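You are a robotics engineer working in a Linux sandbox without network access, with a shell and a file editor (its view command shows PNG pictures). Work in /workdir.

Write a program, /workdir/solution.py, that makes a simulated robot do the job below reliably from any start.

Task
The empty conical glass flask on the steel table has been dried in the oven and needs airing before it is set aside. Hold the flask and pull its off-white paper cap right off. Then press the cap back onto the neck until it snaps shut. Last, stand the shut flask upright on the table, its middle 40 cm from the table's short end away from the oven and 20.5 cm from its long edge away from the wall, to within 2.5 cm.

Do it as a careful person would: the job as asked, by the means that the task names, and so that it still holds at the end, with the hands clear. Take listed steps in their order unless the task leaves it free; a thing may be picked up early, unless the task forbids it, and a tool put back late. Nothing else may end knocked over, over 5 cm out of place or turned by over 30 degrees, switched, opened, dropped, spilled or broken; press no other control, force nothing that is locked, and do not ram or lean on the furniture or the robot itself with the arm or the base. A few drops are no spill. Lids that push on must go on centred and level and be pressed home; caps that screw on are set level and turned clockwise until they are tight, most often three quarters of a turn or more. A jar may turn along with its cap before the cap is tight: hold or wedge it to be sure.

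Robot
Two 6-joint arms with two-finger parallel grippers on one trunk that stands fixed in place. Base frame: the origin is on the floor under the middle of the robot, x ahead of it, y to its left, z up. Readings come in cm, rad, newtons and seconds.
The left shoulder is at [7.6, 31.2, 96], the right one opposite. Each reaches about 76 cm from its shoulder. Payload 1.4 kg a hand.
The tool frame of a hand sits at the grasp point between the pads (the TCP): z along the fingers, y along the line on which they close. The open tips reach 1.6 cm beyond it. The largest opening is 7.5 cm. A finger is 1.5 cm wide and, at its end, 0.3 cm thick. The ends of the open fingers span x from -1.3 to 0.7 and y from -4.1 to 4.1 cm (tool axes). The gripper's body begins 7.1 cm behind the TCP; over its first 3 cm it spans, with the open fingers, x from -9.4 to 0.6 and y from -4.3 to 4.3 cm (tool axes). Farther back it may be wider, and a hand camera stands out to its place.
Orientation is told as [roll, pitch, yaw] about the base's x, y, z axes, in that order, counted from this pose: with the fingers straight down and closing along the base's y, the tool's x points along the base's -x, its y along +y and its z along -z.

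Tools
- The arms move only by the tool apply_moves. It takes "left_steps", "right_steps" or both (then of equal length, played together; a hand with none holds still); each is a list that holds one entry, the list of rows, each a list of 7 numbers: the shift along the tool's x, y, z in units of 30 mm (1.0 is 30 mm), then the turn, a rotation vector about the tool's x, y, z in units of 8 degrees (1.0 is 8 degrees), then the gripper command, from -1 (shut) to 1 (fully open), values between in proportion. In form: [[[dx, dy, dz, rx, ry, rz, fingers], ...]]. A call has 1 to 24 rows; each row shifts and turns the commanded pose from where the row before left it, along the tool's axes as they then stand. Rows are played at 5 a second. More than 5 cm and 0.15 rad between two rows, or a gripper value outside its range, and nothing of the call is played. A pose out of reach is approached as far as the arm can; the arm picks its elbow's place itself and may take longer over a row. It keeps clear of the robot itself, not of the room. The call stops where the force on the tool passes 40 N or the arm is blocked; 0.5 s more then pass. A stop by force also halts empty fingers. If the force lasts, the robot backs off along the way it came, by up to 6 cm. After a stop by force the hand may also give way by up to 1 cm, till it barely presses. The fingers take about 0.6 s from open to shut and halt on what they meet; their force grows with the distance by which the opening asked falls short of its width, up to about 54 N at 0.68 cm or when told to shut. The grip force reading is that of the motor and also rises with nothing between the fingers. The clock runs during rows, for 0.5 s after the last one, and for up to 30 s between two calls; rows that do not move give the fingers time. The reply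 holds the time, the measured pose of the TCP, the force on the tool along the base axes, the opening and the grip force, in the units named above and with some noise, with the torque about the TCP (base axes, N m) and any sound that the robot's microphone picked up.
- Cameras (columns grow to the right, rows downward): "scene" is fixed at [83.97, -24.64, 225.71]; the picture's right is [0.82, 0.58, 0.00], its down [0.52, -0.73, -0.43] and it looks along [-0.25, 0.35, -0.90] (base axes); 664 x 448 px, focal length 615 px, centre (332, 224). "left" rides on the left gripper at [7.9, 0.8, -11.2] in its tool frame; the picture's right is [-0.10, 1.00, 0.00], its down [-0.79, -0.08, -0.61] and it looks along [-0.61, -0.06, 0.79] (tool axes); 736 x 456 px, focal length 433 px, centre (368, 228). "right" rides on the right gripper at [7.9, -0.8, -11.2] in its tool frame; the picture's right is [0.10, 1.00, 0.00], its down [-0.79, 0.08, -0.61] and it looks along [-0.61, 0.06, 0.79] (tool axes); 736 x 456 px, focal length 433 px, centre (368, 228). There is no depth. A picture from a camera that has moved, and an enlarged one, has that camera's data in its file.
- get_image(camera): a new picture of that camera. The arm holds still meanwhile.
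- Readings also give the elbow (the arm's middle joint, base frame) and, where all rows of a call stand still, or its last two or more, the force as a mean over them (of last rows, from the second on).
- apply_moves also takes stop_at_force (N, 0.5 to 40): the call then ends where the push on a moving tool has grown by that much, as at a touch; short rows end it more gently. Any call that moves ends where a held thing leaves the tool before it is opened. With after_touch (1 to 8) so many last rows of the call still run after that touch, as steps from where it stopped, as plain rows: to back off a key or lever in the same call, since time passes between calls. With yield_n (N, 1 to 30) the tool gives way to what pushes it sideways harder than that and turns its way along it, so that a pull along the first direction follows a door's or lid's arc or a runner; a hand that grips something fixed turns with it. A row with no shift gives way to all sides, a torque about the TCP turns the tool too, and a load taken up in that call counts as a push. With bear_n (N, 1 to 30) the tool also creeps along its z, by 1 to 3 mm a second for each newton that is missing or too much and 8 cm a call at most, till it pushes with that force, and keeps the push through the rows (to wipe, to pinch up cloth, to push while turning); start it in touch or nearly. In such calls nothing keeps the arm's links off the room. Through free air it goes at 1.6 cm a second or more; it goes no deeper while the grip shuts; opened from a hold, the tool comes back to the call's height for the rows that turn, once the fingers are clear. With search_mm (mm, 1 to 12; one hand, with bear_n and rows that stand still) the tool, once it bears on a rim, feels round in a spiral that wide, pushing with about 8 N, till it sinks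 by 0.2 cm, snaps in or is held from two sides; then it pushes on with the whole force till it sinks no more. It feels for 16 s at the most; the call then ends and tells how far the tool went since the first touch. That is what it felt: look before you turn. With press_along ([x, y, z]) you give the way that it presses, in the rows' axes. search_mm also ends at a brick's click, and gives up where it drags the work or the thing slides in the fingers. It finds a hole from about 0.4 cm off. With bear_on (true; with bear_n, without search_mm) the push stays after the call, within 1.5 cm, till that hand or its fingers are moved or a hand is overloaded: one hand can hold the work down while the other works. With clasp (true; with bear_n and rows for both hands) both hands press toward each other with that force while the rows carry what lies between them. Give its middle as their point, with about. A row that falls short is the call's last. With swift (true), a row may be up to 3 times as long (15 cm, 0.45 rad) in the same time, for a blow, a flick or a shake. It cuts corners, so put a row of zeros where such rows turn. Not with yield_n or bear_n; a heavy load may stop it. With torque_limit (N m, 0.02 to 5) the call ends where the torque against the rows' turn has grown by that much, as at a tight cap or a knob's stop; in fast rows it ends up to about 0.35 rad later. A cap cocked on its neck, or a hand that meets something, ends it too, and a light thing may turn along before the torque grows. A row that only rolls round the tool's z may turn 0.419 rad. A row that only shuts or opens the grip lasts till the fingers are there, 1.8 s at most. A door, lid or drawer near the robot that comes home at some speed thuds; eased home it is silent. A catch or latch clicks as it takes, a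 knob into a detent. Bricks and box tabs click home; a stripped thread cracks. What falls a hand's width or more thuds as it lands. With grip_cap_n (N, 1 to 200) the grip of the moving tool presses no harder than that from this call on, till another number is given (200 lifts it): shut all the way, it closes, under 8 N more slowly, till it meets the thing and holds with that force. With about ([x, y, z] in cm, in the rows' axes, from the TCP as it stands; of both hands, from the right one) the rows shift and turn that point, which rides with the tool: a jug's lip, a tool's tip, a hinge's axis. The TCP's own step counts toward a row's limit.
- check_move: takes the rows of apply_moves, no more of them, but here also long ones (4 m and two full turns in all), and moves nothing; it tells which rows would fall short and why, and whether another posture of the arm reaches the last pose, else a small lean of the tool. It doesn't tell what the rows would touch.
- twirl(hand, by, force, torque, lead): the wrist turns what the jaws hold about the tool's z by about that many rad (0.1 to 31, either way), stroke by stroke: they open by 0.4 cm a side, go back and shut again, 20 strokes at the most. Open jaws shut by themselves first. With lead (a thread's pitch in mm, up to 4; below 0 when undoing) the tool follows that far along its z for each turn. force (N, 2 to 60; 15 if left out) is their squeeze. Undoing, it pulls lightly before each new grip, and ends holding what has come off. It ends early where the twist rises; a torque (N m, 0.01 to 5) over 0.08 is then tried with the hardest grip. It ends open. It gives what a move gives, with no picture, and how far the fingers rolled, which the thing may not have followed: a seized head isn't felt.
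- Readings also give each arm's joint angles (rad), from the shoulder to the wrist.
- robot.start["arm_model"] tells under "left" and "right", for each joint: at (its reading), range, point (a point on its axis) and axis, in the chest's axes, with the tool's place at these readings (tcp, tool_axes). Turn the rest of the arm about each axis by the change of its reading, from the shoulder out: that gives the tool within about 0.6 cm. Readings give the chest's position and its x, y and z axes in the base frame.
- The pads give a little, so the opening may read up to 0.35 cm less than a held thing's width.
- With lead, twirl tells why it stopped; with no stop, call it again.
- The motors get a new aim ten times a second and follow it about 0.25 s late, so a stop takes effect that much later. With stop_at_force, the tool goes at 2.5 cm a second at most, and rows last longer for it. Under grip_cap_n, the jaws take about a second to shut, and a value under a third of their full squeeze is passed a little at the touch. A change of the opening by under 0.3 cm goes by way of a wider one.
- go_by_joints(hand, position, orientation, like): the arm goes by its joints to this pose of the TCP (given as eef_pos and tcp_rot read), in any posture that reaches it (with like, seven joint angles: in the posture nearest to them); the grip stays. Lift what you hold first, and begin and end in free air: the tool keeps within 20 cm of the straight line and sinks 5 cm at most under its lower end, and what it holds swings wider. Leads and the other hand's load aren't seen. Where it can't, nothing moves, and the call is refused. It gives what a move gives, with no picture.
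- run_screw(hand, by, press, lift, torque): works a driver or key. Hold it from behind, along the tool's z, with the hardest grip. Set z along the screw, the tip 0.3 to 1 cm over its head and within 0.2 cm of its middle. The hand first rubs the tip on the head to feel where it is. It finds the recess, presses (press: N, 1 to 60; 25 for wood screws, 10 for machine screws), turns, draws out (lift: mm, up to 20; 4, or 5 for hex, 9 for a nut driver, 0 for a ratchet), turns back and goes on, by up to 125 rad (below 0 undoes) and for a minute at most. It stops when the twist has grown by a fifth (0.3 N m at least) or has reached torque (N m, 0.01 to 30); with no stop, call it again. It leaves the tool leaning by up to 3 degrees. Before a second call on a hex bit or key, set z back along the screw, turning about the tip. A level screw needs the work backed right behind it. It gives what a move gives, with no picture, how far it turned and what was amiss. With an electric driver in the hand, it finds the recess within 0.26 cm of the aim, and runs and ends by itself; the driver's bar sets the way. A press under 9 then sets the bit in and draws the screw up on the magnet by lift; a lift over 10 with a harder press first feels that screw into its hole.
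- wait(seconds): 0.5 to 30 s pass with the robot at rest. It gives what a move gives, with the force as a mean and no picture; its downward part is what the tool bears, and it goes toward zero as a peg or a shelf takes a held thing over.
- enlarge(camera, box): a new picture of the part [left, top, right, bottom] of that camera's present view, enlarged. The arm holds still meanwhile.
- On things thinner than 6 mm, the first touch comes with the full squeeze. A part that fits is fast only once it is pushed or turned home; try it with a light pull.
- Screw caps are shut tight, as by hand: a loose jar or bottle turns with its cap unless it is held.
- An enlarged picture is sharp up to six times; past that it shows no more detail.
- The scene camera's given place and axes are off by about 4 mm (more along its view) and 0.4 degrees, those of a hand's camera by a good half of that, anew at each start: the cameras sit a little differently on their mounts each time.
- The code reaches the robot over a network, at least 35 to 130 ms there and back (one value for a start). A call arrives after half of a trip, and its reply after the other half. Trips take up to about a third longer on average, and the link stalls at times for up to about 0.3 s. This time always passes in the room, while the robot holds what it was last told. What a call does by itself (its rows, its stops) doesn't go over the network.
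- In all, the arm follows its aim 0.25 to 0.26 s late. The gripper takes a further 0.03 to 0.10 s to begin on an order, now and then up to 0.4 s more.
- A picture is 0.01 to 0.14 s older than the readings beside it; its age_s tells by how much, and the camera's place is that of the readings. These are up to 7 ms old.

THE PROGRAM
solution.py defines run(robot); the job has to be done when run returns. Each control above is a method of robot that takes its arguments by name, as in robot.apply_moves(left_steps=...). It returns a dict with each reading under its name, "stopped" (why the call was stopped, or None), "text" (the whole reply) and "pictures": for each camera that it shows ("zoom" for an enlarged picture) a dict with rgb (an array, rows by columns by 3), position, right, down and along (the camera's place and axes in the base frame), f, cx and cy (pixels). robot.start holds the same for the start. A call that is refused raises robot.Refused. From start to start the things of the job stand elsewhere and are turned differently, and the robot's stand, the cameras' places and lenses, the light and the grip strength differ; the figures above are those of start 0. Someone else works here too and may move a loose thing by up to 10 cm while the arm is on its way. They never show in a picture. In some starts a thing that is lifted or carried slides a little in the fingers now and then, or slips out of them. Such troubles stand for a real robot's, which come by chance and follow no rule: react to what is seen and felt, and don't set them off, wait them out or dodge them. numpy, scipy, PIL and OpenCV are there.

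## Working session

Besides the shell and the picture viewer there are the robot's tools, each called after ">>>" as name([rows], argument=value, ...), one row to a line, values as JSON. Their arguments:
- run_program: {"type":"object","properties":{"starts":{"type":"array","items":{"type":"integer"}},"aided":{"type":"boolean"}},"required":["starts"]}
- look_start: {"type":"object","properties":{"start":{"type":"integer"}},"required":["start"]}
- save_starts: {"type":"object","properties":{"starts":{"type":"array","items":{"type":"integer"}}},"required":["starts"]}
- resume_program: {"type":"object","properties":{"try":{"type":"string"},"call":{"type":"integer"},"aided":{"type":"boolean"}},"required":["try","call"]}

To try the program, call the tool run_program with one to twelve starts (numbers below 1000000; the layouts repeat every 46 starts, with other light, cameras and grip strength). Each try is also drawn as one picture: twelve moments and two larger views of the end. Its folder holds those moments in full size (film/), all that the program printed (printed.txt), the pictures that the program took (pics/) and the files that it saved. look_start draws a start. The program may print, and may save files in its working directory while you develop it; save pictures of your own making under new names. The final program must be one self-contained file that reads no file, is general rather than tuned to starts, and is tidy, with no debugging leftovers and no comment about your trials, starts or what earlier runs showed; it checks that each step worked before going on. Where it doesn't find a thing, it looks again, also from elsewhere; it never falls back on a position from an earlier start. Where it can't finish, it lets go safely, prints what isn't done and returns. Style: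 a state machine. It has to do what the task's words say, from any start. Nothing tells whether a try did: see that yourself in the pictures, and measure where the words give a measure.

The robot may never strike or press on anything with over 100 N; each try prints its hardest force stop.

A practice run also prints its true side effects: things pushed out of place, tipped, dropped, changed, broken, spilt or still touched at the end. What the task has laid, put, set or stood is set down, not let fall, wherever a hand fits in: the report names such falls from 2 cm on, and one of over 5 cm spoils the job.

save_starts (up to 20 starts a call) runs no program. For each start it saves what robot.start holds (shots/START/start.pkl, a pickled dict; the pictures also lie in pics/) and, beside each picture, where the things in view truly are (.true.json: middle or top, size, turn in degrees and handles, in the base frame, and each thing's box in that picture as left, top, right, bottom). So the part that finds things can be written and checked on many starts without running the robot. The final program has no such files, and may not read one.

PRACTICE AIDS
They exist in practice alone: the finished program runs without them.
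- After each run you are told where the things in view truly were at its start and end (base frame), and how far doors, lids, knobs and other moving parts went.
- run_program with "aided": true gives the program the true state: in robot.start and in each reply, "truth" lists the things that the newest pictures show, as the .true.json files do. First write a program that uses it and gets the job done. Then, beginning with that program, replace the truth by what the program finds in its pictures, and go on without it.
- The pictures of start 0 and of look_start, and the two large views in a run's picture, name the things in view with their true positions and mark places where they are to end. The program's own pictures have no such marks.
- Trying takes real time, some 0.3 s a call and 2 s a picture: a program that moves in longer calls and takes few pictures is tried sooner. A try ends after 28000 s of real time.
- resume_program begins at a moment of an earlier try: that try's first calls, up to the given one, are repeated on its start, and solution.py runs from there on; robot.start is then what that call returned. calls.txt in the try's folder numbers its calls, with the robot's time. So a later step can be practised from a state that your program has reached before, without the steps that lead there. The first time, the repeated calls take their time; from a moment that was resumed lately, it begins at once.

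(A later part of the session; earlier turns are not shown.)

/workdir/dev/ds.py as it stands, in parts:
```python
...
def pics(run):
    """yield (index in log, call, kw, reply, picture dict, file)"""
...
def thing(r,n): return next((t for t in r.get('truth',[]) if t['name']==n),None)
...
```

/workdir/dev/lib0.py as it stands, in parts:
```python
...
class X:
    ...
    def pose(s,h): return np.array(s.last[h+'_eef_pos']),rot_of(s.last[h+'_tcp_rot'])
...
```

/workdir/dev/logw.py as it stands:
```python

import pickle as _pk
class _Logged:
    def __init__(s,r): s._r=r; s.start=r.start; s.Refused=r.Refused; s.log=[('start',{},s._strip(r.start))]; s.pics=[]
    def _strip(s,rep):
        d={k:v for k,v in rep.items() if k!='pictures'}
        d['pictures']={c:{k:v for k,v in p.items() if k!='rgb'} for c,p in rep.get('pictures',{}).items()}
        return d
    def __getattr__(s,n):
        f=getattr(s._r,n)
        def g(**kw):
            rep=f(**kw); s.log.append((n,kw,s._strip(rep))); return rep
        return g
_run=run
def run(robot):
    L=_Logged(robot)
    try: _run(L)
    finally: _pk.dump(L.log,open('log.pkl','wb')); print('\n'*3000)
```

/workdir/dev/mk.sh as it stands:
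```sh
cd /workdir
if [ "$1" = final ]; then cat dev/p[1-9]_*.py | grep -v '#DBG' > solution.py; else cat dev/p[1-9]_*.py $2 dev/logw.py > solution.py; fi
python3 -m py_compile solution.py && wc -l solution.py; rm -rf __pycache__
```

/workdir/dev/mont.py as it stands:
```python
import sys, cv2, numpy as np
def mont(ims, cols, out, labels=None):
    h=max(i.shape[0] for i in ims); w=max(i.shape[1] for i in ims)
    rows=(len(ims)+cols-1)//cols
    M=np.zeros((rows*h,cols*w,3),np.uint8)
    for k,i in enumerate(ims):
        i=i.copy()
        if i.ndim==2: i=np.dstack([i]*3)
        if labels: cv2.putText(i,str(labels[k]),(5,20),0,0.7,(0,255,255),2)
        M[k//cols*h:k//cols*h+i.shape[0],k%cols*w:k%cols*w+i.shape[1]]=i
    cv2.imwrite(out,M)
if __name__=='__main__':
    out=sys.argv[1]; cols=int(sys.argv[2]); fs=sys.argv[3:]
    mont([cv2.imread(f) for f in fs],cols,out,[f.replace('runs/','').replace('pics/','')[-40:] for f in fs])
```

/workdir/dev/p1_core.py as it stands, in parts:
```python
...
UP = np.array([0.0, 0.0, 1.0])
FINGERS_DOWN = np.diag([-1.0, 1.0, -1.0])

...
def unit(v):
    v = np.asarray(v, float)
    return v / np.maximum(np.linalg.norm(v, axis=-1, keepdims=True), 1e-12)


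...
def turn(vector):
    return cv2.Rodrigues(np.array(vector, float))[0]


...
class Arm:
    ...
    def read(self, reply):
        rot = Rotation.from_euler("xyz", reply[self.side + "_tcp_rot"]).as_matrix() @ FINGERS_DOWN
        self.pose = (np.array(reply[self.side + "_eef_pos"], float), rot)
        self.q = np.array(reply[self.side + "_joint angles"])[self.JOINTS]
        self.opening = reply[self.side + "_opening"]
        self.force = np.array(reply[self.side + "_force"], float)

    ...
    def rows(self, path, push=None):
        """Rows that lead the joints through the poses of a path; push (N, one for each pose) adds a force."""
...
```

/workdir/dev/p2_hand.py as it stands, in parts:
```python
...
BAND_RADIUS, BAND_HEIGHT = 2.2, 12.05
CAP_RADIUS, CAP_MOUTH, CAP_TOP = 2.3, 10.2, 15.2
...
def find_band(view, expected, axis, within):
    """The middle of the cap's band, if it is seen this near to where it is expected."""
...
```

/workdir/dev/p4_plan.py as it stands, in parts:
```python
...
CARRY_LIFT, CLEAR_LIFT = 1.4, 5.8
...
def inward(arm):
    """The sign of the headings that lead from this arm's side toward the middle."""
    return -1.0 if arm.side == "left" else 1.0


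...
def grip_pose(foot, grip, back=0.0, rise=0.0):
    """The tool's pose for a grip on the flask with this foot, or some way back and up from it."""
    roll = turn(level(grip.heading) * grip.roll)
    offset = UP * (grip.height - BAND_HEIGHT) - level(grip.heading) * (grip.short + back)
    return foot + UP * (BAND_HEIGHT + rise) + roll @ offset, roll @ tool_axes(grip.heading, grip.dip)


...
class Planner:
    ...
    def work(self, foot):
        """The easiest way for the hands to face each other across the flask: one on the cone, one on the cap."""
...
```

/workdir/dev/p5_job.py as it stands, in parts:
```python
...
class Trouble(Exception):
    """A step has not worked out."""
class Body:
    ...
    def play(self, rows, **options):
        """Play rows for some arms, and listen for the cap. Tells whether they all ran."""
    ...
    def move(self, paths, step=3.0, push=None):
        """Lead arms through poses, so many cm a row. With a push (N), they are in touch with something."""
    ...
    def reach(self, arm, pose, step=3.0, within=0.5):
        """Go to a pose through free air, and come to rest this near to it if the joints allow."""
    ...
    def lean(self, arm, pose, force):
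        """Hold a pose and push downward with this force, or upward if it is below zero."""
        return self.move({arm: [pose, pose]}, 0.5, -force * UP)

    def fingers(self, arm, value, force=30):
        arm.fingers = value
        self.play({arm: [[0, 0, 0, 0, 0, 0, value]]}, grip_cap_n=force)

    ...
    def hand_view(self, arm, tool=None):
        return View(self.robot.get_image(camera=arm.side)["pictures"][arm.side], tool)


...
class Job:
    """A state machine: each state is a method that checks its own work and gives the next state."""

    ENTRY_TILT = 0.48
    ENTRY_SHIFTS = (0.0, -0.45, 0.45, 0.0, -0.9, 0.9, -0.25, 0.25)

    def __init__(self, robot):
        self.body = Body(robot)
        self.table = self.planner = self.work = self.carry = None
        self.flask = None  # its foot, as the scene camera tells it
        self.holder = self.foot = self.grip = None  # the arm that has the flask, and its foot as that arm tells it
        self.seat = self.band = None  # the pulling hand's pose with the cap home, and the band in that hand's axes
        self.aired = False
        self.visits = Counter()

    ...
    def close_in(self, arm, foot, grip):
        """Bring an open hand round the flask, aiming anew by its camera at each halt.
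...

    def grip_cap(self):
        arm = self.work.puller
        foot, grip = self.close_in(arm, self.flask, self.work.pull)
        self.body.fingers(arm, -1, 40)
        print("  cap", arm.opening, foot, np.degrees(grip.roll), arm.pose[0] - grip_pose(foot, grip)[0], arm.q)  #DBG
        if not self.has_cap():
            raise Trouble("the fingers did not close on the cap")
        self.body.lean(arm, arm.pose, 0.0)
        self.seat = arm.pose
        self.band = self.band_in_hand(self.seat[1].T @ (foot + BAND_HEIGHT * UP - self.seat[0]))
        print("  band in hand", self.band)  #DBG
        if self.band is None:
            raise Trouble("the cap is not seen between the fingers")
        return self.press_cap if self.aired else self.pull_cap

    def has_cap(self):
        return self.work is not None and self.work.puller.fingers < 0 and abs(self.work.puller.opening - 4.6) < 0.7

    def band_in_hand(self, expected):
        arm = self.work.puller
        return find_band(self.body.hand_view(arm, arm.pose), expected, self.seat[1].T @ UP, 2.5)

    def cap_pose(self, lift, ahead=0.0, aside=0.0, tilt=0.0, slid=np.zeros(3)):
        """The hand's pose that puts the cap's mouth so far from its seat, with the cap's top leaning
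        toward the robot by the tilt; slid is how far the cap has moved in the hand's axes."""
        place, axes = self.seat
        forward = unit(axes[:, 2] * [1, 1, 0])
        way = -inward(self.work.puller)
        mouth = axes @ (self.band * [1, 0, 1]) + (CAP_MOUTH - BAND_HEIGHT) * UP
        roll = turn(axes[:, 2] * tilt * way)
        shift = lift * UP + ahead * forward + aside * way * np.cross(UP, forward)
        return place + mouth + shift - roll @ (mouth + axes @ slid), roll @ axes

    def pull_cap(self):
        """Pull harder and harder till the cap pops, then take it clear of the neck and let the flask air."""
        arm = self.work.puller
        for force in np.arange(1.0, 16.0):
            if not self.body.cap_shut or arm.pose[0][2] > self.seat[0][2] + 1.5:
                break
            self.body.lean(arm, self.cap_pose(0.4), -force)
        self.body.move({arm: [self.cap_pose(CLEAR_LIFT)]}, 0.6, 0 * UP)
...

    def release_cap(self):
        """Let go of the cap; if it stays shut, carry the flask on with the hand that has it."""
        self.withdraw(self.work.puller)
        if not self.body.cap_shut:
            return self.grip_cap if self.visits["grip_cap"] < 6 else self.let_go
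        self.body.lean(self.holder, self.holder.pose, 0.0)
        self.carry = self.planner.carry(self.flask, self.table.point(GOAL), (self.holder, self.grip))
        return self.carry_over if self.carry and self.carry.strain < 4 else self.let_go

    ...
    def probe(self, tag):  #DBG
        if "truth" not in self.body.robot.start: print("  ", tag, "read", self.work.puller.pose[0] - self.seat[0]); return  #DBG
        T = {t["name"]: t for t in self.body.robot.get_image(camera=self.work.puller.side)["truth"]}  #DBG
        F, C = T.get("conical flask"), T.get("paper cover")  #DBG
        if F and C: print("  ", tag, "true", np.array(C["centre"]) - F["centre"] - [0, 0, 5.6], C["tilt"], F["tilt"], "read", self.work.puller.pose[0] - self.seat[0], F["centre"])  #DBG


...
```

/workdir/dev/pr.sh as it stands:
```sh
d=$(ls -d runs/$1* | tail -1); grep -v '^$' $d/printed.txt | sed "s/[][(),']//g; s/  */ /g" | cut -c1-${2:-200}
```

```bash
cd /workdir; sh dev/pr.sh 018_start11 500; sh dev/pr.sh 018_start37 500
```

```text
STATE unfold
STATE survey
flask 53.6 -2.47 90. 24.77 14.43
STATE decide
work 2.425034946267889 right 92. -84. 17.19 53.6 -2.47 90. 
STATE hold_flask
 look right 0 band 1.55 0.68 -1.05 fit -0.64 -0.99 0.14 roll 2.4 ev 0.75
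 trust 0.6
 look right 1 band 0.47 1.34 0.7 fit -0.22 -1.04 -0.35 roll 2.9 ev 0.67
 trust 0.9
 look right 2 band 0.08 1.19 0.76 fit 0.01 -0.86 -0.4 roll 3.7 ev 0.68
 trust 0.6
 took right 5.42 54.81 -2.44 89.72 3.7036896962727437
STATE grip_cap
 look left 0 band 0.77 -0.85 0.61 fit 0.05 0. 0.08 roll -1.6 ev 0.46
 trust 0.6
 look left 1 band 0.16 0.43 0.09 fit 0.21 -0.23 0.07 roll -1.4 ev 0.56
 trust 0.9
 look left 2 band -0.42 0.77 -0.5 fit 0. 0. 0. roll -1.4 ev 0.00
 trust 0.0
 cap 4.51 54.17 -2.82 90.6 -1.3696331500505137 0.09 0.02 -0.01 0.34 0.63 1.41 -0.28 0.46 -0.15
 band in hand 2.02 -0.02 -0.06
STATE pull_cap
 ! 33.2 None pop 
STATE harness
HOVER 0 0 0.1 0.0 5.0 0 0 54.4 -2.6
{stopped: None t: 62.0 "left joints allow a turn about the tools z of": 1.92 -2.094 the left tool went since the first touch: 0.61 -0.26 0.09} -0.7 4.0 9.2
4
right_force: -3.3 -0.4 6.8
right_mean force: -3.15 0.13 6.17
right_wrist_torque: 0.01 0.0 -0.03
right_opening: 5.42
right_finger_force: 26.7
right_joint angles: 0.237 0.887 0.0 0.922 0.803 0.358 -0.942
right_elbow: 27.66 -24.62 113.13
left joints allow a turn about the tools z of: 1.92 -2.094
the left tool went since the first touch: 0.61 -0.26 0.09
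chest position: -0.01 0.0 96.01
chest axes: 1.0 0.0 0.0003 0.0 1.0 -0.0001 -0.0003 0.0001 1.0
END 0.7 -0.3 4.2 9 0 54.6 -2.7 0.65 -0.51 3.77
still 0.77 -0.59 3.76 1.2 2.2 8.4
Trouble in harness: the left hand did not get to its place
STATE <lambda>
STATE unfold
STATE survey
flask 53.54 2.37 90. 23.94 18.77
STATE decide
work 2.225630131246463 left -88. 88. 17.19 53.54 2.37 90. 
STATE hold_flask
 look left 0 band 0.09 -2.07 -1.47 fit -0.54 0.99 0.05 roll -1.0 ev 0.75
 trust 0.6
 look left 1 band 0.85 -0.77 0.8 fit -0.13 0.5 -0.17 roll -0.7 ev 0.59
 trust 0.9
 look left 2 band 0.17 0.09 0.06 fit -0.02 0.08 0.06 roll -0.8 ev 0.47
 trust 0.6
 took left 5.71 53.8 1.49 89.36 -0.7677334507726185
STATE grip_cap
 look right 0 band -0.15 -0.06 0.18 fit 0.01 -0.11 0.01 roll -2.2 ev 0.53
 trust 0.6
 look right 1 band -0.27 -0.92 -0.53 fit 0.07 0.37 0.12 roll -2.9 ev 0.66
 trust 0.9
 look right 2 band 0.13 0.11 0.05 fit 0. 0. 0. roll -2.9 ev 0.00
 trust 0.0
 cap 4.53 53.37 1.79 89.81 -2.902517293175646 -0.06 0.05 0.03 0.32 0.62 1.45 -0.26 0.36 -0.27
 band in hand 1.57 0.05 0.72
STATE pull_cap
 ! 35.9 None pop 
STATE harness
HOVER 0 0 0.0 0.0 4.9 0 0 53.3 1.7
{stopped: None t: 63.1 "right joints allow a turn about the tools z of": 2.269 -1.745 the right tool went since the first touch: 0.35 0.0 0.07} 2.5 0.5 10.6
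 3.046
right_force: 2.5 0.5 10.6
right_mean force: -1.4 0.02 7.31
right_wrist_torque: -0.03 0.47 0.05
right_opening: 4.53
right_finger_force: 35.4
right_joint angles: 0.305 0.628 0.0 1.368 -0.36 0.295 -0.241
right_elbow: 22.79 -24.44 117.39
right joints allow a turn about the tools z of: 2.269 -1.745
the right tool went since the first touch: 0.35 0.0 0.07
chest position: -0.03 0.01 96.01
chest axes: 1.0 0.0 0.0003 0.0 1.0 0.0 -0.0003 0.0 1.0
END 0.4 0.1 4.2 7 0 53.4 1.7 0.74 -0.03 3.9 
still 0.74 -0.03 3.9 2.0 1.1 9.5
Trouble in harness: the right hand did not get to its place
STATE <lambda>
```

```bash
cd /workdir && cat > dev/x3.py <<'E'

def truth(self):
    T = {t["name"]: t for t in self.body.robot.get_image(camera=self.work.puller.side)["truth"]}
    F, C = T.get("conical flask"), T.get("paper cover")
    if not (F and C): return None,None
    fw=unit(self.seat[1][:,2]*[1,1,0]); sd=-inward(self.work.puller)*np.cross(UP,fw)
    d=np.array(C["centre"]) - F["centre"] - [0, 0, 5.6]
    return np.array([d@fw,d@sd,d[2]]),C['tilt']
def attempt(self,tilt,wig,ahead,aside):
    arm=self.work.puller
    fw=unit(self.seat[1][:,2]*[1,1,0]); sd=-inward(self.work.puller)*np.cross(UP,fw); M=np.array([fw,sd,UP])
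    self.body.reach(arm,self.cap_pose(5.3,ahead,aside-.9,tilt),.8,.25)
    k=np.arange(24.)
    lift=np.interp(k,(0,3,12,18,23),(5,4.0,3.7,3.0,2.8)); side=np.interp(k,(0,3,14,23),(-.9,-.8,.6,.7))
    w=wig*np.sin((k-7)*np.pi/4)*np.interp(k,(6,7,17,23),(0,1,1,.4)); push=np.interp(k,(12,18),(0,.8))
    path=[self.cap_pose(l,ahead+a,aside+s,tilt) for l,a,s in zip(lift,w,side)]
    self.body.play({arm:arm.rows(path,[-p*UP for p in push])})
    e=M@(arm.pose[0]-self.cap_pose(0,ahead,aside,tilt)[0])
    k=np.linspace(0,1,12)
    path=[self.cap_pose(2.8-.6*s,ahead+wig*.6*np.sin(s*3*np.pi),aside+.7-.4*s,tilt*(1-s)) for s in k]
    self.body.play({arm:arm.rows(path,[-.8*UP]*12)})
    lift=arm.pose[0][2]-self.seat[0][2]
    return lift<2.9,e,round(lift,1)
def harness(self):
    arm=self.work.puller; off=np.zeros(2)
    for ahead,aside in ((0,0),(.4,0),(-.4,0),(.2,-.4),(-.2,.4)):
        for tilt,wig in ((.15,.45),(.22,.45),(.22,0),(.33,.45)):
            if not self.has_cap(): print('LOST'); return None
            self.body.move({arm:[self.cap_pose(5.3,*off)]},.7,0*UP)
            d,t=truth(self)
            fw=unit(self.seat[1][:,2]*[1,1,0]); sd=-inward(self.work.puller)*np.cross(UP,fw)
            if d is not None: off=np.array([fw,sd])@(arm.pose[0]-self.seat[0])-d[:2]
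            ok,e,l=attempt(self,tilt,wig,ahead+off[0],aside+off[1])
            print('RES',tilt,wig,ahead,aside,'ok' if ok else 'FAIL',e,l,'off',off,t)
            if t and t>10: return None
Job.enter_cap=harness
Job.recover=lambda self:None
E
sh dev/mk.sh dev dev/x3.py
```

```text
1040 solution.py
```

>>> run_program(starts=[11,37], aided=true)

```text
start 11: the program ran to its end; ended at 252 s after 123 calls; force stops 0; side effects: clean flask is still touched; clean flask/cap is still touched; picture: runs/019_start11/film.png
truly, at the start (base frame, cm): conical flask middle [54.5, -2.6, 97.1], turned -131.0 degrees; prep table top top [90.0, 12.4, 90.0], turned 0.0 degrees; sample box lid middle [65.0, 19.3, 94.1], turned -180.0 degrees; sample box middle [65.0, 19.3, 92.3], turned -180.0 degrees; petri dish middle [40.0, 0.0, 90.7], turned -180.0 degrees; paper cover middle [54.5, -2.6, 102.7], turned -131.0 degrees; oven flex middle [88.3, 42.7, 104.2]
truly, at the end (base frame, cm): conical flask middle [54.1, -1.9, 97.1], turned -131.0 degrees; prep table top top [90.0, 12.4, 90.0], turned 0.0 degrees; paper cover middle [53.1, -2.2, 109.1], turned -132.0 degrees; petri dish middle [40.0, 0.0, 90.7], turned -180.0 degrees; sample box lid middle [65.0, 19.3, 94.1], turned -180.0 degrees; sample box middle [65.0, 19.3, 92.3], turned -180.0 degrees

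start 37: the program ran to its end; ended at 94 s after 56 calls; force stops 0; side effects: clean flask is still touched; clean flask/cap is still touched; picture: runs/019_start37/film.png
truly, at the start (base frame, cm): conical flask middle [53.7, 1.6, 97.1], turned 107.0 degrees; prep table top top [90.0, 12.4, 90.0], turned 0.0 degrees; sample box lid middle [65.0, 24.1, 94.1], turned -180.0 degrees; sample box middle [65.0, 24.1, 92.3], turned -180.0 degrees; paper cover middle [53.7, 1.6, 102.7], turned 107.0 degrees; petri dish middle [40.0, 0.0, 90.7], turned -180.0 degrees; oven flex middle [88.3, 42.7, 104.2]
truly, at the end (base frame, cm): conical flask middle [53.1, 1.1, 97.1], turned 104.0 degrees; prep table top top [90.0, 12.4, 90.0], turned 0.0 degrees; paper cover middle [50.9, 2.3, 111.9], turned 109.0 degrees; petri dish middle [40.0, 0.0, 90.7], turned -180.0 degrees; sample box lid middle [65.0, 24.1, 94.1], turned -180.0 degrees; sample box middle [65.0, 24.1, 92.3], turned -180.0 degrees
```

```bash
cd /workdir; for s in 11 37; do sh dev/pr.sh 019_start$s | grep -v -e look -e trust -e STATE; done
```

```text
flask 53.6 -2.47 90. 24.77 14.43
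work 2.425021876893556 right 92. -84. 17.19 53.6 -2.47 90. 
 took right 5.44 54.81 -2.47 89.69 3.6805964487322456
 cap 4.5 54.24 -2.72 90.72 -1.1745510245001434 0.09 0.06 0.03 0.33 0.63 1.4 -0.27 0.45 -0.15
 band in hand 2.19 -0.01 -0.12
 ! 34.0 None pop 
RES 0.15 0.45 0 0 ok 0.07 0.18 3.29 1.9 off -0.15 0.1 0
RES 0.22 0.45 0 0 ok 0.13 0.16 3.34 1.6 off -0.07 0.06 0
RES 0.22 0 0 0 ok -0.01 0.08 3.43 1.6 off -0.06 0.25 0
RES 0.33 0.45 0 0 ok 0.09 0.02 3.51 2.0 off -0.03 0.14 1
RES 0.15 0.45 0.4 0 ok -0.11 0.09 3.2 1.9 off -0.08 0.17 0
RES 0.22 0.45 0.4 0 ok -0.09 0.05 3.41 1.8 off 0.02 0.25 1
RES 0.22 0 0.4 0 ok -0.26 -0.12 3.87 1.7 off 0.02 0.39 1
RES 0.33 0.45 0.4 0 ok -0.13 -0.02 3.56 1.6 off 0.05 0.32 2
RES 0.15 0.45 -0.4 0 FAIL 0.21 -0.22 4.01 3.9 off 0.04 0.32 3
RES 0.22 0.45 -0.4 0 ok 0.18 0.18 3.41 2.0 off 0.29 0.1 2
RES 0.22 0 -0.4 0 ok 0.15 0.12 3.7 2.7 off 0.17 0.03 3
RES 0.33 0.45 -0.4 0 ok 0.27 0.09 3.55 2.2 off 0.14 0.12 2
RES 0.15 0.45 0.2 -0.4 FAIL -0. 0.36 3.67 3.7 off 0.15 0.07 2
RES 0.22 0.45 0.2 -0.4 ok 0.02 0.27 3.44 2.3 off -0.03 0.27 3
RES 0.22 0 0.2 -0.4 ok -0.02 0.37 3.38 2.0 off -0.17 0.28 3
RES 0.33 0.45 0.2 -0.4 ok 0.08 0.28 3.5 2.7 off -0.32 0.16 3
RES 0.15 0.45 -0.2 0.4 ok 0.27 -0.18 3.28 2.3 off -0.42 0.1 3
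Trouble in harness: the left hand did not get to its place
flask 53.55 2.37 90. 23.94 18.77
work 2.225668207251273 left -88. 88. 17.19 53.55 2.37 90. 
 took left 5.66 53.8 1.45 89.3 -1.026820894454668
 ! 31.3 None pop 
 cap 4.5 53.6 1.85 89.65 -2.801181289077579 -0. 0.08 0.41 0.32 0.63 1.43 -0.27 0.36 -0.26
 band in hand 1.78 0.04 0.65
RES 0.15 0.45 0 0 ok 0.12 0.3 3.34 1.8 off -0.16 -0.05 0
RES 0.22 0.45 0 0 ok 0.12 0.14 3.56 1.8 off -0.05 0.09 1
RES 0.22 0 0 0 ok -0.06 0.12 3.74 1.9 off 0.01 -0. 2
RES 0.33 0.45 0 0 ok 0.22 0.19 3.61 1.8 off -0.1 0.03 3
Trouble in harness: the right hand did not get to its place
```

```bash
cd /workdir && cat > dev/lg.py <<'E'
import sys; sys.path.insert(0,'dev')
from ds import *
L,P=pics(sys.argv[1]); h=sys.argv[2]; o='left' if h=='right' else 'right'
for i in range(len(L))[int(sys.argv[3]):int(sys.argv[4]) if len(sys.argv)>4 else None]:
    n,kw,r=L[i]
    if 'left_opening' in r:
        print(i,r['t'],len(kw.get(h+'_steps',[[]])[0]),*r[h+'_eef_pos'],'q',*np.array(r[h+'_joint angles'])[[0,1,3,4,5,6]].round(2),'o',r[h+'_opening'],'F',*r[h+'_force'],'|',*r[o+'_eef_pos'],r[o+'_opening'],r.get('heard',''),r.get('stopped') or '')
    else:
        c=thing(r,'paper cover'); f=thing(r,'conical flask'); print(i,n,c and (c['centre'],c['tilt']),f and (f['centre'],f['tilt']))
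E
python3 dev/lg.py 019_start37 right -22; python3 dev/lg.py 019_start11 left -16
```

```text
35 49.0 12 53.68 1.43 105.64 q 0.31 0.62 1.37 -0.18 0.35 -0.26 o 4.5 F -10.1 -2.2 -2.2 | 54.07 2.2 96.73 5.65  
36 50.8 6 53.6 1.56 108.92 q 0.32 0.6 1.28 -0.09 0.36 -0.26 o 4.5 F 0.0 0.3 -2.9 | 54.07 2.19 96.73 5.65  
37 get_image ([53.6, 1.7, 107.7], 1) ([53.6, 1.7, 97.1], 0)
38 52.9 7 52.13 1.62 109.11 q 0.33 0.5 1.44 -0.18 0.37 -0.46 o 4.5 F 9.3 2.1 1.5 | 54.06 2.19 96.73 5.64  
39 58.3 24 52.95 1.69 107.3 q 0.33 0.55 1.43 -0.21 0.35 -0.48 o 4.5 F -7.3 -3.4 0.2 | 54.07 2.18 96.74 5.64  
40 61.2 12 53.71 1.52 105.66 q 0.31 0.62 1.36 -0.18 0.35 -0.27 o 4.5 F -6.4 -2.1 -1.3 | 54.07 2.17 96.74 5.66  
41 62.8 5 53.61 1.72 108.44 q 0.32 0.61 1.28 -0.08 0.36 -0.27 o 4.5 F 2.0 1.3 -3.1 | 54.07 2.16 96.74 5.66  
42 get_image ([53.7, 1.8, 107.2], 2) ([53.6, 1.7, 97.1], 0)
43 65.0 8 51.82 1.7 108.99 q 0.34 0.49 1.45 -0.17 0.38 -0.46 o 4.5 F 6.3 1.4 0.7 | 54.07 2.16 96.74 5.66  
44 70.4 24 52.84 1.57 107.48 q 0.32 0.55 1.43 -0.22 0.34 -0.47 o 4.5 F -4.5 -0.7 2.7 | 54.08 2.17 96.74 5.66  
45 73.4 12 53.67 1.49 105.78 q 0.31 0.62 1.37 -0.19 0.35 -0.27 o 4.5 F -10.9 -3.0 -1.7 | 54.08 2.16 96.74 5.66  
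46 74.9 5 53.44 1.61 108.7 q 0.32 0.59 1.29 -0.08 0.37 -0.27 o 4.5 F 0.2 0.3 -3.5 | 54.07 2.13 96.75 5.66  
47 get_image ([53.5, 1.8, 107.4], 3) ([53.6, 1.7, 97.1], 0)
48 77.8 11 51.55 1.53 108.89 q 0.34 0.46 1.5 -0.19 0.38 -0.58 o 4.5 F 5.9 0.9 0.7 | 54.07 2.13 96.74 5.66  
49 83.2 24 52.57 1.74 107.23 q 0.34 0.52 1.49 -0.25 0.36 -0.58 o 4.5 F -6.5 -2.1 -0.1 | 54.08 2.15 96.74 5.66  
50 86.1 12 53.67 1.52 105.65 q 0.32 0.62 1.36 -0.18 0.35 -0.27 o 4.5 F -5.9 -1.2 -0.2 | 54.08 2.15 96.74 5.66  
51 87.9 6 53.63 1.34 106.19 q 0.32 0.61 1.31 -0.05 0.39 -0.28 o 4.5 F -2.5 -0.2 -6.6 | 53.99 1.99 96.76 5.66  
52 get_image ([53.6, 1.5, 104.8], 6) ([53.5, 1.4, 97.1], 0)
53 89.9 7 52.8 1.2 106.41 q 0.33 0.54 1.43 -0.12 0.41 -0.4 o 4.5 F 7.5 0.5 -1.9 | 53.77 1.74 96.76 5.66  
54 91.3 4 52.78 1.19 106.63 q 0.33 0.54 1.43 -0.12 0.41 -0.4 o 4.5 F 8.5 2.3 -4.8 | 53.75 1.74 96.76 5.66  
55 92.6 4 52.66 1.26 107.2 q 0.33 0.53 1.43 -0.12 0.41 -0.4 o 4.5 F 7.4 -0.3 -5.9 | 53.68 1.75 96.78 5.66  
56 93.8 3 50.62 2.24 113.14 q 0.35 0.46 1.39 -0.19 0.33 -0.4 o 4.5 F 1.2 -0.4 -0.9 | 53.72 1.8 96.76 5.66  
108 get_image ([54.6, -2.6, 107.4], 3) ([54.4, -2.4, 97.1], 0)
109 224.6 11 51.9 -2.48 109.8 q 0.37 0.46 1.48 -0.19 0.48 -0.46 o 4.5 F 5.2 -2.1 0.1 | 54.73 -3.12 97.17 5.37  
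110 230.0 24 53.03 -2.51 107.91 q 0.36 0.51 1.48 -0.26 0.45 -0.49 o 4.5 F -1.1 -0.3 1.4 | 54.74 -3.12 97.17 5.37  
111 232.9 12 54.35 -2.23 107.27 q 0.33 0.6 1.36 -0.22 0.45 -0.18 o 4.5 F -3.4 -0.3 0.2 | 54.73 -3.12 97.17 5.37  
112 234.3 4 54.35 -2.01 109.72 q 0.33 0.6 1.25 -0.07 0.44 -0.17 o 4.5 F -5.1 1.2 -1.2 | 54.7 -3.0 97.18 5.37  
113 get_image ([54.3, -2.2, 107.9], 3) ([54.3, -2.2, 97.1], 0)
114 235.9 5 53.12 -1.8 109.62 q 0.34 0.52 1.37 -0.13 0.45 -0.31 o 4.5 F 6.7 -0.4 0.8 | 54.7 -3.0 97.18 5.37  
115 236.7 1 53.15 -1.84 109.68 q 0.34 0.52 1.36 -0.12 0.45 -0.31 o 4.5 F -8.6 3.6 -2.7 | 54.7 -3.0 97.18 5.37  
116 242.1 24 53.98 -2.12 107.85 q 0.33 0.59 1.34 -0.17 0.41 -0.3 o 4.5 F -5.5 1.2 1.4 | 54.71 -3.0 97.18 5.37  
117 245.2 12 54.51 -2.02 106.87 q 0.32 0.63 1.3 -0.16 0.42 -0.16 o 4.5 F -4.5 -0.3 -2.3 | 54.72 -3.01 97.18 5.37  
118 246.7 5 54.51 -2.19 107.74 q 0.33 0.63 1.24 -0.04 0.45 -0.17 o 4.5 F 0.1 0.4 -5.2 | 54.71 -2.99 97.19 5.37  
119 get_image ([54.4, -2.3, 105.7], 6) ([54.3, -2.2, 97.1], 0)
120 249.2 9 53.5 -2.12 107.97 q 0.35 0.54 1.39 -0.11 0.48 -0.37 o 4.5 F 8.1 -2.9 -2.3 | 54.63 -2.79 97.18 5.37  
121 250.3 3 53.26 -1.87 108.73 q 0.34 0.52 1.4 -0.13 0.47 -0.38 o 4.5 F 7.1 -3.3 -3.3 | 54.55 -2.71 97.21 5.37  
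122 251.3 2 52.46 -1.97 111.41 q 0.34 0.48 1.39 -0.15 0.44 -0.37 o 4.5 F -4.3 1.2 -3.8 | 54.58 -2.81 97.16 5.37  
123 252.4 3 52.79 -2.04 110.8 q 0.35 0.5 1.39 -0.16 0.44 -0.37 o 4.5 F -5.6 2.2 -1.4 | 54.58 -2.82 97.16 5.37  
```

```bash
cd /workdir && cp dev/p5_job.py dev/old_p5.txt && python3 - <<'E'
p='dev/p5_job.py'; s=open(p).read()
a=s.index("    def grip_cap(self):"); b=s.index("    def release_cap(self):")
new='''    def grip_cap(self):
        arm = self.work.puller
        foot, grip = self.close_in(arm, self.flask, self.work.pull)
        self.body.fingers(arm, -1, 40)
        print("  cap", arm.opening, foot, np.degrees(grip.roll), arm.pose[0] - grip_pose(foot, grip)[0], arm.q)  #DBG
        if not self.has_cap():
            raise Trouble("the fingers did not close on the cap")
        self.body.lean(arm, arm.pose, 0.0)
        self.seat, self.anchor = arm.pose, self.holder.pose[0]
        self.band = self.band_in_hand(self.seat[1].T @ (foot + BAND_HEIGHT * UP - self.seat[0]))
        print("  band in hand", self.band)  #DBG
        if self.band is None:
            raise Trouble("the cap is not seen between the fingers")
        return self.press_cap if self.aired else self.pull_cap

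    def has_cap(self):
        return self.work is not None and self.work.puller.fingers < 0 and abs(self.work.puller.opening - 4.6) < 0.7

    def band_in_hand(self, expected):
        arm = self.work.puller
        return find_band(self.body.hand_view(arm, arm.pose), expected, self.seat[1].T @ UP, 2.5)

    def cap_lift(self):
        return self.work.puller.pose[0][2] - self.seat[0][2]

    def cap_pose(self, lift, ahead=0.0, aside=0.0, tilt=0.0):
        """The hand's pose that puts the cap's mouth so far from its seat, with its top leaning toward the robot."""
        place, axes = self.seat
        forward, way = unit(axes[:, 2] * FLAT), -inward(self.work.puller)
        mouth = (CAP_MOUTH - self.work.pull.height) * UP + self.work.pull.short * forward
        roll = turn(axes[:, 2] * tilt * way)
        shift = lift * UP + ahead * forward + aside * way * np.cross(UP, forward)
        return place + (self.holder.pose[0] - self.anchor) * FLAT + mouth + shift - roll @ mouth, roll @ axes

    def slide_cap(self, way, arrived, limit):
        """Work the cap up or down the neck in short steps; where it sticks, rock it and push harder, up to a limit (N)."""
        force = 0.0
        for _ in range(30):
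            if not self.has_cap():
                raise Trouble("the cap slipped out of the fingers")
            if arrived() or force > limit:
                break
            lift, rock = self.cap_lift(), float(force > 2)
            path = [self.cap_pose(lift + way * step, 0.25 * rock * sway, 0.0, 0.04 * rock * sway)
                    for step, sway in ((0.4, 1), (0.7, -1), (1.0, 0))]
            self.body.move({self.work.puller: path}, 0.8, way * force * UP)
            print("  slide", way, force, "%.2f" % self.cap_lift())  #DBG
            force = 0.0 if way * (self.cap_lift() - lift) > 0.4 else force + 1.5
        return arrived()

    def pull_cap(self):
        """Pull the cap till it pops and on till it is clear of the neck, and let the flask air."""
        if not self.slide_cap(1, lambda: self.cap_lift() > 4.7, 10.0) or self.body.cap_shut:
            raise Trouble("the cap did not come off")
        self.body.reach(self.work.puller, self.cap_pose(CLEAR_LIFT + 2.5, ahead=-1.0), 0.8)
        self.body.robot.wait(seconds=2.0)
        self.aired = True
        self.probe("aired")  #DBG
        return self.enter_cap

    def enter_cap(self):
        """Hook the tilted cap's low rim over the lip, wiggle it across till it nests, and level it."""
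        arm, tilt, attempt = self.work.puller, self.ENTRY_TILT, self.visits["enter_cap"] - 1
        if attempt >= 2 * len(self.ENTRY_SHIFTS):
            return self.lay_cap_down
        ahead, aside = self.ENTRY_SHIFTS[attempt % len(self.ENTRY_SHIFTS)]
        self.body.reach(arm, self.cap_pose(CLEAR_LIFT - 0.4, ahead), 0.8, 0.25)
        print("  band", self.band_in_hand(self.band))  #DBG
        self.probe("hover")  #DBG
        self.body.reach(arm, self.cap_pose(CLEAR_LIFT - 0.5, ahead, aside - 0.9, tilt), 0.8, 0.25)
        rows = np.arange(24)
        lifts = np.interp(rows, (0, 3, 12, 18, 23), (5.0, 4.0, 3.7, 3.0, 2.8))
        wiggles = 0.45 * np.sin((rows - 7) * np.pi / 4) * np.interp(rows, (6, 7, 17, 23), (0, 1, 1, 0.4))
        slides = np.interp(rows, (0, 3, 14, 23), (-0.9, -0.8, 0.6, 0.7))
        path = [self.cap_pose(*place, tilt) for place in zip(lifts, ahead + wiggles, aside + slides)]
        self.body.play({arm: arm.rows(path, np.outer(np.interp(rows, (12, 18), (0, -0.8)), UP))})
        print("  nest %.2f" % self.cap_lift())  #DBG
        path = [self.cap_pose(2.8 - 0.6 * share, ahead + 0.27 * np.sin(3 * np.pi * share), aside + 0.7 - 0.4 * share,
                              tilt * (1 - share)) for share in np.linspace(0, 1, 12)]
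        self.body.play({arm: arm.rows(path, [-0.8 * UP] * len(path))})
        self.probe("level")  #DBG
        if not self.slide_cap(-1, lambda: self.cap_lift() < 2.5, 1.5):
            return self.lift_again
        self.seat = (self.seat[0] + (arm.pose[0] - self.cap_pose(0.0)[0]) * FLAT, self.seat[1])
        return self.press_cap

    def lift_again(self):
        if not self.slide_cap(1, lambda: self.cap_lift() > 4.7, 10.0):
            raise Trouble("the cap is stuck on the neck")
        return self.enter_cap

    def press_cap(self):
        """Press the cap down till it snaps."""
        snapped = self.slide_cap(-1, lambda: self.body.cap_shut, 12.0)
        self.probe("pressed")  #DBG
        return self.release_cap if snapped else self.lift_again

'''
s=s[:a]+new+s[b:]
s=s.replace("""    ENTRY_TILT = 0.48
    ENTRY_SHIFTS = (0.0, -0.45, 0.45, 0.0, -0.9, 0.9, -0.25, 0.25)
""","""    ENTRY_TILT = 0.25
    ENTRY_SHIFTS = ((0, 0), (-0.5, 0.3), (0.5, 0.3), (0, -0.5), (0, 0.7), (-1.0, 0), (1.0, 0))
""")
s=s.replace("self.seat = self.band = None  #","self.anchor = None\n        self.seat = self.band = None  #")
open(p,'w').write(s)
p='dev/p1_core.py'; s=open(p).read()
s=s.replace("FINGERS_DOWN =","FLAT = np.array([1.0, 1.0, 0.0])\nFINGERS_DOWN =")
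open(p,'w').write(s)
E
cat > dev/x4.py <<'E'

_rec=Job.recover
Job.recover=lambda self: _rec(self) if self.visits['troubles']<3 else None
Job.ENTRY_SHIFTS=Job.ENTRY_SHIFTS[:3]
E
sh dev/mk.sh dev dev/x4.py
```

```text
1014 solution.py
```

>>> run_program(starts=[0,3,13,22,29,40], aided=true)

```text
start 0: the program ran to its end; ended at 98 s after 69 calls; force stops 0; side effects: none; picture: runs/020_start0/film.png
truly, at the start (base frame, cm): conical flask middle [54.8, 10.3, 97.1], turned -19.0 degrees; prep table top top [90.0, 22.4, 90.0], turned 0.0 degrees; petri dish middle [40.0, 10.0, 90.7], turned -180.0 degrees
truly, at the end (base frame, cm): conical flask middle [69.5, 13.7, 97.1], turned 51.0 degrees; prep table top top [90.0, 22.4, 90.0], turned 0.0 degrees; petri dish middle [40.0, 10.0, 90.7], turned -180.0 degrees; sample box lid middle [65.0, 30.7, 94.1], turned -180.0 degrees; sample box middle [65.0, 30.7, 92.3], turned -180.0 degrees; paper cover middle [69.5, 13.7, 102.7], turned 51.0 degrees

start 3: the program ran to its end; ended at 104 s after 78 calls; force stops 0; side effects: none; picture: runs/020_start3/film.png
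truly, at the start (base frame, cm): conical flask middle [54.2, 2.7, 97.1], turned 78.0 degrees; prep table top top [90.0, 12.4, 90.0], turned 0.0 degrees; sample box lid middle [61.4, 30.0, 94.1], turned -180.0 degrees; sample box middle [61.4, 30.0, 92.3], turned -180.0 degrees; paper cover middle [54.2, 2.7, 102.7], turned 78.0 degrees; petri dish middle [40.0, 0.0, 90.7], turned -180.0 degrees; oven flex middle [88.3, 42.7, 104.2]
truly, at the end (base frame, cm): conical flask middle [69.2, 3.9, 97.1], turned 10.0 degrees; prep table top top [90.0, 12.4, 90.0], turned 0.0 degrees; sample box lid middle [61.4, 30.0, 94.1], turned -180.0 degrees; sample box middle [61.4, 30.0, 92.3], turned -180.0 degrees; petri dish middle [40.0, 0.0, 90.7], turned -180.0 degrees

start 13: the program ran to its end; ended at 161 s after 115 calls; force stops 0; side effects: none; picture: runs/020_start13/film.png
truly, at the start (base frame, cm): conical flask middle [60.0, -6.9, 97.1], turned -180.0 degrees; prep table top top [95.0, 17.4, 90.0], turned 0.0 degrees; petri dish middle [45.0, 5.0, 90.7], turned -180.0 degrees; paper cover middle [60.0, -6.9, 102.7], turned -180.0 degrees; sample box lid middle [70.0, 20.1, 94.1], turned -180.0 degrees
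truly, at the end (base frame, cm): conical flask middle [73.9, 7.8, 97.1], turned -102.0 degrees; prep table top top [95.0, 17.4, 90.0], turned 0.0 degrees; petri dish middle [45.0, 5.0, 90.7], turned -180.0 degrees; sample box lid middle [70.0, 20.1, 94.1], turned -180.0 degrees; sample box middle [70.0, 20.1, 92.3], turned -180.0 degrees

start 22: the program ran to its end; ended at 128 s after 95 calls; force stops 0; side effects: none; picture: runs/020_start22/film.png
truly, at the start (base frame, cm): conical flask middle [61.2, 20.3, 97.1], turned -84.0 degrees; prep table top top [90.0, 17.4, 90.0], turned 0.0 degrees; paper cover middle [61.2, 20.3, 102.7], turned -84.0 degrees; sample box lid middle [70.3, 35.0, 94.1], turned -180.0 degrees; sample box middle [70.3, 35.0, 92.3], turned -180.0 degrees; petri dish middle [40.0, 5.0, 90.7], turned -180.0 degrees; oven flex middle [88.3, 47.7, 104.2]
truly, at the end (base frame, cm): conical flask middle [69.9, 8.5, 97.1], turned -43.0 degrees; prep table top top [90.0, 17.4, 90.0], turned 0.0 degrees; petri dish middle [40.0, 5.0, 90.7], turned -180.0 degrees; sample box lid middle [70.3, 35.0, 94.1], turned -180.0 degrees; sample box middle [70.3, 35.0, 92.3], turned -180.0 degrees; paper cover middle [69.9, 8.5, 102.7], turned -43.0 degrees

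start 29: the program ran to its end; ended at 177 s after 126 calls; force stops 0; side effects: none; picture: runs/020_start29/film.png
truly, at the start (base frame, cm): conical flask middle [75.6, -4.5, 97.1], turned -72.0 degrees; prep table top top [82.4, -20.0, 90.0], turned -90.0 degrees; petri dish middle [70.0, 30.0, 90.7], turned 90.0 degrees
truly, at the end (base frame, cm): conical flask middle [73.7, 0.7, 97.1], turned -76.0 degrees; prep table top top [82.4, -20.0, 90.0], turned -90.0 degrees; lab oven door middle [64.1, -47.3, 125.5], turned to 0.0 degrees (shut 0.0, open 110.0); petri dish middle [70.0, 30.0, 90.7], turned 90.0 degrees
truly, parts that move: lab oven door turns from 0 (shut) to 110 (open) degrees: 0 at the start, 0 to 0 on the way, 0 at the end

start 40: the program ran to its end; ended at 137 s after 99 calls; force stops 0; side effects: none; picture: runs/020_start40/film.png
truly, at the start (base frame, cm): conical flask middle [56.4, -0.1, 97.1], turned 94.0 degrees; prep table top top [77.4, -25.0, 90.0], turned -90.0 degrees; petri dish middle [65.0, 25.0, 90.7], turned 90.0 degrees; paper cover middle [56.4, -0.1, 102.7], turned 94.0 degrees; lab oven heat dial middle [57.4, -68.0, 97.2], turned to -0.0 degrees (shut 0.0, open 270.0)
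truly, at the end (base frame, cm): conical flask middle [68.1, -5.6, 97.1], turned 20.0 degrees; prep table top top [77.4, -25.0, 90.0], turned -90.0 degrees; lab oven door middle [59.1, -52.3, 125.5], turned to 0.0 degrees (shut 0.0, open 110.0); petri dish middle [65.0, 25.0, 90.7], turned 90.0 degrees; paper cover middle [68.1, -5.6, 102.7], turned 20.0 degrees
truly, parts that move: lab oven heat dial turns from 0 (shut) to 270 (open) degrees: -0 at the start, -0 to -0 on the way, -0 at the end; lab oven door turns from 0 (shut) to 110 (open) degrees: 0 at the start, 0 to 0 on the way, 0 at the end
```

```bash
cd /workdir; cat > dev/sm.sh <<'E'
for d in runs/$1_*; do echo "== $d"; sh dev/pr.sh $(basename $d)/ 150 | grep -v -e ' look' -e trust -e 'STATE' -e '^ down' -e carried | awk '/^ slide/{printf "%s%s", ($3>0?"("$3")":""), $4" "; s=1; next} /^ ! .* None/{printf "%s ", $4 $5; s=1; next} {if(s)print ""; s=0; print}'; done
E
sh dev/sm.sh 020
```

```text
== runs/020_start0
== runs/020_start13
== runs/020_start22
== runs/020_start29
== runs/020_start3
== runs/020_start40grep: runs/020_start0/solution.py/printed.txt: Not a directory
grep: runs/020_start13/solution.py/printed.txt: Not a directory
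grep: runs/020_start22/solution.py/printed.txt: Not a directory
grep: runs/020_start29/solution.py/printed.txt: Not a directory
grep: runs/020_start3/solution.py/printed.txt: Not a directory
grep: runs/020_start40/solution.py/printed.txt: Not a directory
```

```bash
cd /workdir && cat > dev/sm.sh <<'E'
for d in runs/$1*; do echo "== $d"; grep -v '^$' $d/printed.txt | sed "s/[][(),']//g; s/  */ /g" | cut -c1-150 | grep -v -e ' look' -e trust -e 'STATE' -e '^ down' -e carried | awk '/^ slide/{printf "%s%s", ($3>0?"("$3")":""), $4" "; s=1; next} /^ ! [0-9.]* None/{printf "%s ", $4 $5; s=1; next} {if(s)print ""; s=0; print}'; done
E
sh dev/sm.sh 020
```

```text
== runs/020_start0
flask 54.46 10.61 90. 24.94 17.26
work 2.3593859425204937 left -84. 88. 17.19 54.46 10.61 90. 
 took left 5.65 54.65 10.25 90.25 -1.1940272773865808
 cap 4.57 53.32 9.98 92.36 0.5435322987983479 -0.06 0.09 -0.06 0.47 0.75 1.14 -0.15 0.5 -0.13
 band in hand 2. -0.03 0.48
pop 1.06 1.79 2.55 3.58 4.26 5.05 
 aired true -0.3 -0.6 8.3 0 0 read -0.09 -1.01 8.33 54.7 10.3 97.1
 band 1.96 -0.04 0.59
 hover true 0. 0.1 5.2 0 0 read -0.01 -0.05 5.38 54.7 10.3 97.1
 nest 3.31
 level true 0. 0. 2.2 3 0 read 0.08 -0.05 2.21 54.7 10.4 97.1
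1.08 0.19 snap -0.01 
 pressed true 0. 0. 0. 2 0 read -0.12 0.08 -0.01 54.7 10.4 97.1
 carry 1.4732849319926518 69.69 13.59 90.25 -84. -14.18 17.19 0
flask 69.16 14.15 90. 39.66 20.7 
Done: the flask is aired shut and 0.4 cm from its place.
== runs/020_start13
flask 59.69 -6.67 90. 25.11 5.25
work 6.416439908618633 left -84. 84. 17.19 55.75 0. 90. 
 took right 5.53 59.59 -6.2 91.24 -1.2510344554857915
 carry 0.6095509511397038 55.65 0.47 91.24 23.47 31.07 20.05 0
flask 55.81 -0.06 90. 21.22 11.84
work 2.87188097945723 left -92. 84. 17.19 55.81 -0.06 90. 
 took left 5.63 55.55 -0.44 90.45 1.4613154471902765
 cap 4.51 55.34 0.06 90.56 -3.463368447144715 -0.03 -0.05 -0.04 0.28 0.62 1.43 -0.27 0.4 -0.24
 band in hand 1.82 -0.06 0.27
pop 0.35 (1.5)1.39 1.81 2.10 (1.5)3.23 3.94 4.50 5.29 
 aired true -0.2 -0.6 8.1 1 0 read -0.14 -0.81 8.08 55.9 -0.1 97.1
 band 1.76 -0.06 0.32
 hover true 0. -0.2 5.3 1 0 read -0.06 -0.06 5.28 55.9 -0.1 97.1
 nest 3.44
 level true 0. 0. 2.1 0 0 read 0.14 0. 2.01 56.0 0.0 97.1
1.36 0.95 0.50 0.18 snap (1.5)-0.13 
 pressed true 0. 0. 0. 1 0 read -0.03 0.1 -0.13 56.0 0.0 97.1
flask 55.84 0.06 90. 21.24 11.96
 took left 5.28 55.7 -0.46 90.49 0.5706504992771713
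 carry 6.098248461190273 74.49 8.01 90.49 -79.01 -5.39 14.9 -6
flask 73.61 7.94 90. 38.98 19.91
Done: the flask is aired shut and 1.2 cm from its place.
== runs/020_start22
flask 61.25 21.37 90. 31.33 32.29
work inf left -72. 72. 17.19 51.25 9. 90. 
 took left 5.78 61.41 19.88 90.22 3.2662796659749196
 carry 0.5404800893693403 51.41 7.52 90.22 -20.88 -36.9 20.05 0
flask 51.4 9.15 90. 21.52 20.04
work 1.4723723508659572 left -88. 88. 17.19 51.4 9.15 90. 
 took left 5.9 51.18 7.42 89.74 4.2837055060013105
 cap 4.55 51.72 8.37 89.83 -0.0156366825085285 0.15 -0.01 0.14 0.45 0.67 1.38 -0.3 0.5 -0.16
 band in hand 1.79 0.23 0.39
0.06 pop (1.5)1.48 2.08 2.75 3.23 3.80 4.41 5.41 
 aired true -0.2 -0.5 8.2 0 0 read -0.03 -0.79 8.12 51.3 8.1 97.1
 band 1.61 0.29 0.69
 hover true 0. -0.1 5.4 0 0 read 0.01 -0.06 5.39 51.3 8.1 97.1
 nest 3.36
 level true 0. 0. 2. 1 0 read 0.24 -0.02 1.93 51.3 8.2 97.1
1.44 0.91 0.47 -0.01 snap -0.11 
 pressed true 0.1 0. 0. 1 0 read 0.04 0.1 -0.11 51.3 8.2 97.1
 carry 1.2341232861968918 69.66 7.82 89.74 -88. -29.75 17.19 0
flask 69.98 9.51 90. 40.1 20.46
Done: the flask is aired shut and 0.1 cm from its place.
== runs/020_start29
flask 75.95 -4.29 90. 44.55 22.33
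work inf left -72. 72. 17.19 58. 6. 90.
 took right 4.95 75.63 -4.21 90.49 -0.46735085720914077
 carry 6.481093440358557 57.68 6.08 90.49 20.17 22.68 10.89 0
pop snap 
flask 58.96 6.44 90. 33.73 5.39
work 5.62167395726099 left -84. 84. 17.19 58. 6. 90.
 took left 6.02 58.95 6.25 89.01 -0.7236993702353066
 cap 4.52 58.43 6.34 89.8 -1.5313362096621126 -0.04 0.02 -0.12 0.38 0.86 1.06 -0.17 0.48 -0.18
 band in hand 1.69 -0.03 0.2 
pop 0.80 1.55 2.43 3.25 4.67 5.71 
 aired true -0.2 -0.6 8.2 0 0 read 0. -0.89 8.25 58.5 6.4 97.1
 band 1.69 -0.08 0.2 
 hover true -0.1 0. 5.2 1 0 read 0. -0.12 5.15 58.5 6.4 97.1
 nest 3.96
 level true -0.2 0.3 4. 3 0 read 0. 0.12 3.84 58.5 6.4 97.1
3.92 (1.5)3.86 5.30 
 band 1.62 0.01 0.09
 hover true -0.2 -0.3 5.5 3 0 read 0. -0.49 5.53 58.5 6.4 97.1
 nest 3.45
 level true 0. 0. 2.1 3 0 read 0.24 -0.2 2.04 58.5 6.4 97.1
1.02 0.32 0.07 snap (1.5)-0.14 
 pressed true 0. 0. 0. 1 0 read 0.02 0.07 -0.14 58.5 6.4 97.1
flask 59.04 6.43 90. 33.74 5.47
 took left 5.32 59.13 6.53 88.97 1.361779951567038
 carry 5.5969866211654065 74.19 0.35 88.97 -23.96 -23.6 10.89 0
flask 73.99 0.81 90. 39.44 20.39
Done: the flask is aired shut and 0.6 cm from its place.
== runs/020_start3
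flask 54.52 3.41 90. 24.2 19.57
work 3.1815627457550884 right 96. -80. 17.19 54.52 3.41 90. 
 took right 5.84 53.71 3.08 90.13 0.7487638613705008
pop 
 cap 4.46 53.31 2.41 90.42 0.25771709582672986 0.26 -0.2 0. 0.26 0.5 1.63 -0.37 0.45 -0.18
 band in hand 1.88 0.05 0.11
0.16 (1.5)0.50 (3.0)1.75 1.86 (1.5)2.18 (3.0)3.53 3.63 (1.5)4.10 4.48 (1.5)6.10 
 aired true -0.2 0.4 8.4 1 0 read -0.03 0.73 8.3 54.4 2.3 97.1
 band 1.77 0.07 0.1 
 hover true -0.1 -0.2 5.7 1 0 read 0.03 0.04 5.5 54.4 2.4 97.1
 nest 3.35
 level true 0. -0.1 2.3 2 0 read 0.18 0.11 2.16 54.4 2.3 97.1
1.48 0.87 0.38 -0.05 -0.09 snap (1.5)-0.25 
 pressed true 0.1 0. 0. 1 0 read 0.15 0. -0.25 54.4 2.3 97.1
 carry 3.523367567372236 69.51 4.12 90.13 96. 28.18 17.19 0
flask 69.51 4.54 90. 39.19 20.59
Done: the flask is aired shut and 0.8 cm from its place.
== runs/020_start40
flask 56.14 0.17 90. 34.99 8.54
work 3.9818785373945746 left -92. 80. 17.19 52. 3. 90.
 took left 5.7 56.67 -0.77 90.78 3.3938548224438354
 carry 0.3937598938199781 52.53 2.06 90.78 -30.76 -30.43 20.05 0
flask 52.01 3.17 90. 31.97 4.42
work 1.5896136790370758 right 96. -80. 17.19 52.01 3.17 90. 
 took right 5.53 51.56 3.07 90.91 0.43695555344125886
 cap 4.55 52.32 2.05 89.97 4.948542452880791 0.08 -0.32 0.04 0.28 0.45 1.72 -0.43 0.47 -0.25
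 band in hand 1.68 -0.19 0.07
0.06 pop (1.5)1.14 1.64 1.91 (1.5)3.34 3.91 4.69 5.55 
 aired true -0.3 0.2 8.3 0 0 read -0.24 0.53 8.29 52.1 2.8 97.1
 band 1.64 -0.15 0.05
 hover true -0.1 -0.4 5.5 0 0 read -0.02 -0.13 5.41 52.1 2.8 97.1
 nest 3.36
 level true 0. 0. 1.6 1 0 read 0.18 0.08 1.51 52.2 2.6 97.1
0.55 -0.02 snap -0.13 
 pressed true 0. 0. 0. 1 0 read 0.01 -0.14 -0.13 52.2 2.7 97.1
 carry 1.3100956283167202 67.68 -4.87 90.91 96. 22.08 17.19 0
flask 67.85 -5.2 90. 40.41 20.23
Done: the flask is aired shut and 0.5 cm from its place.
```

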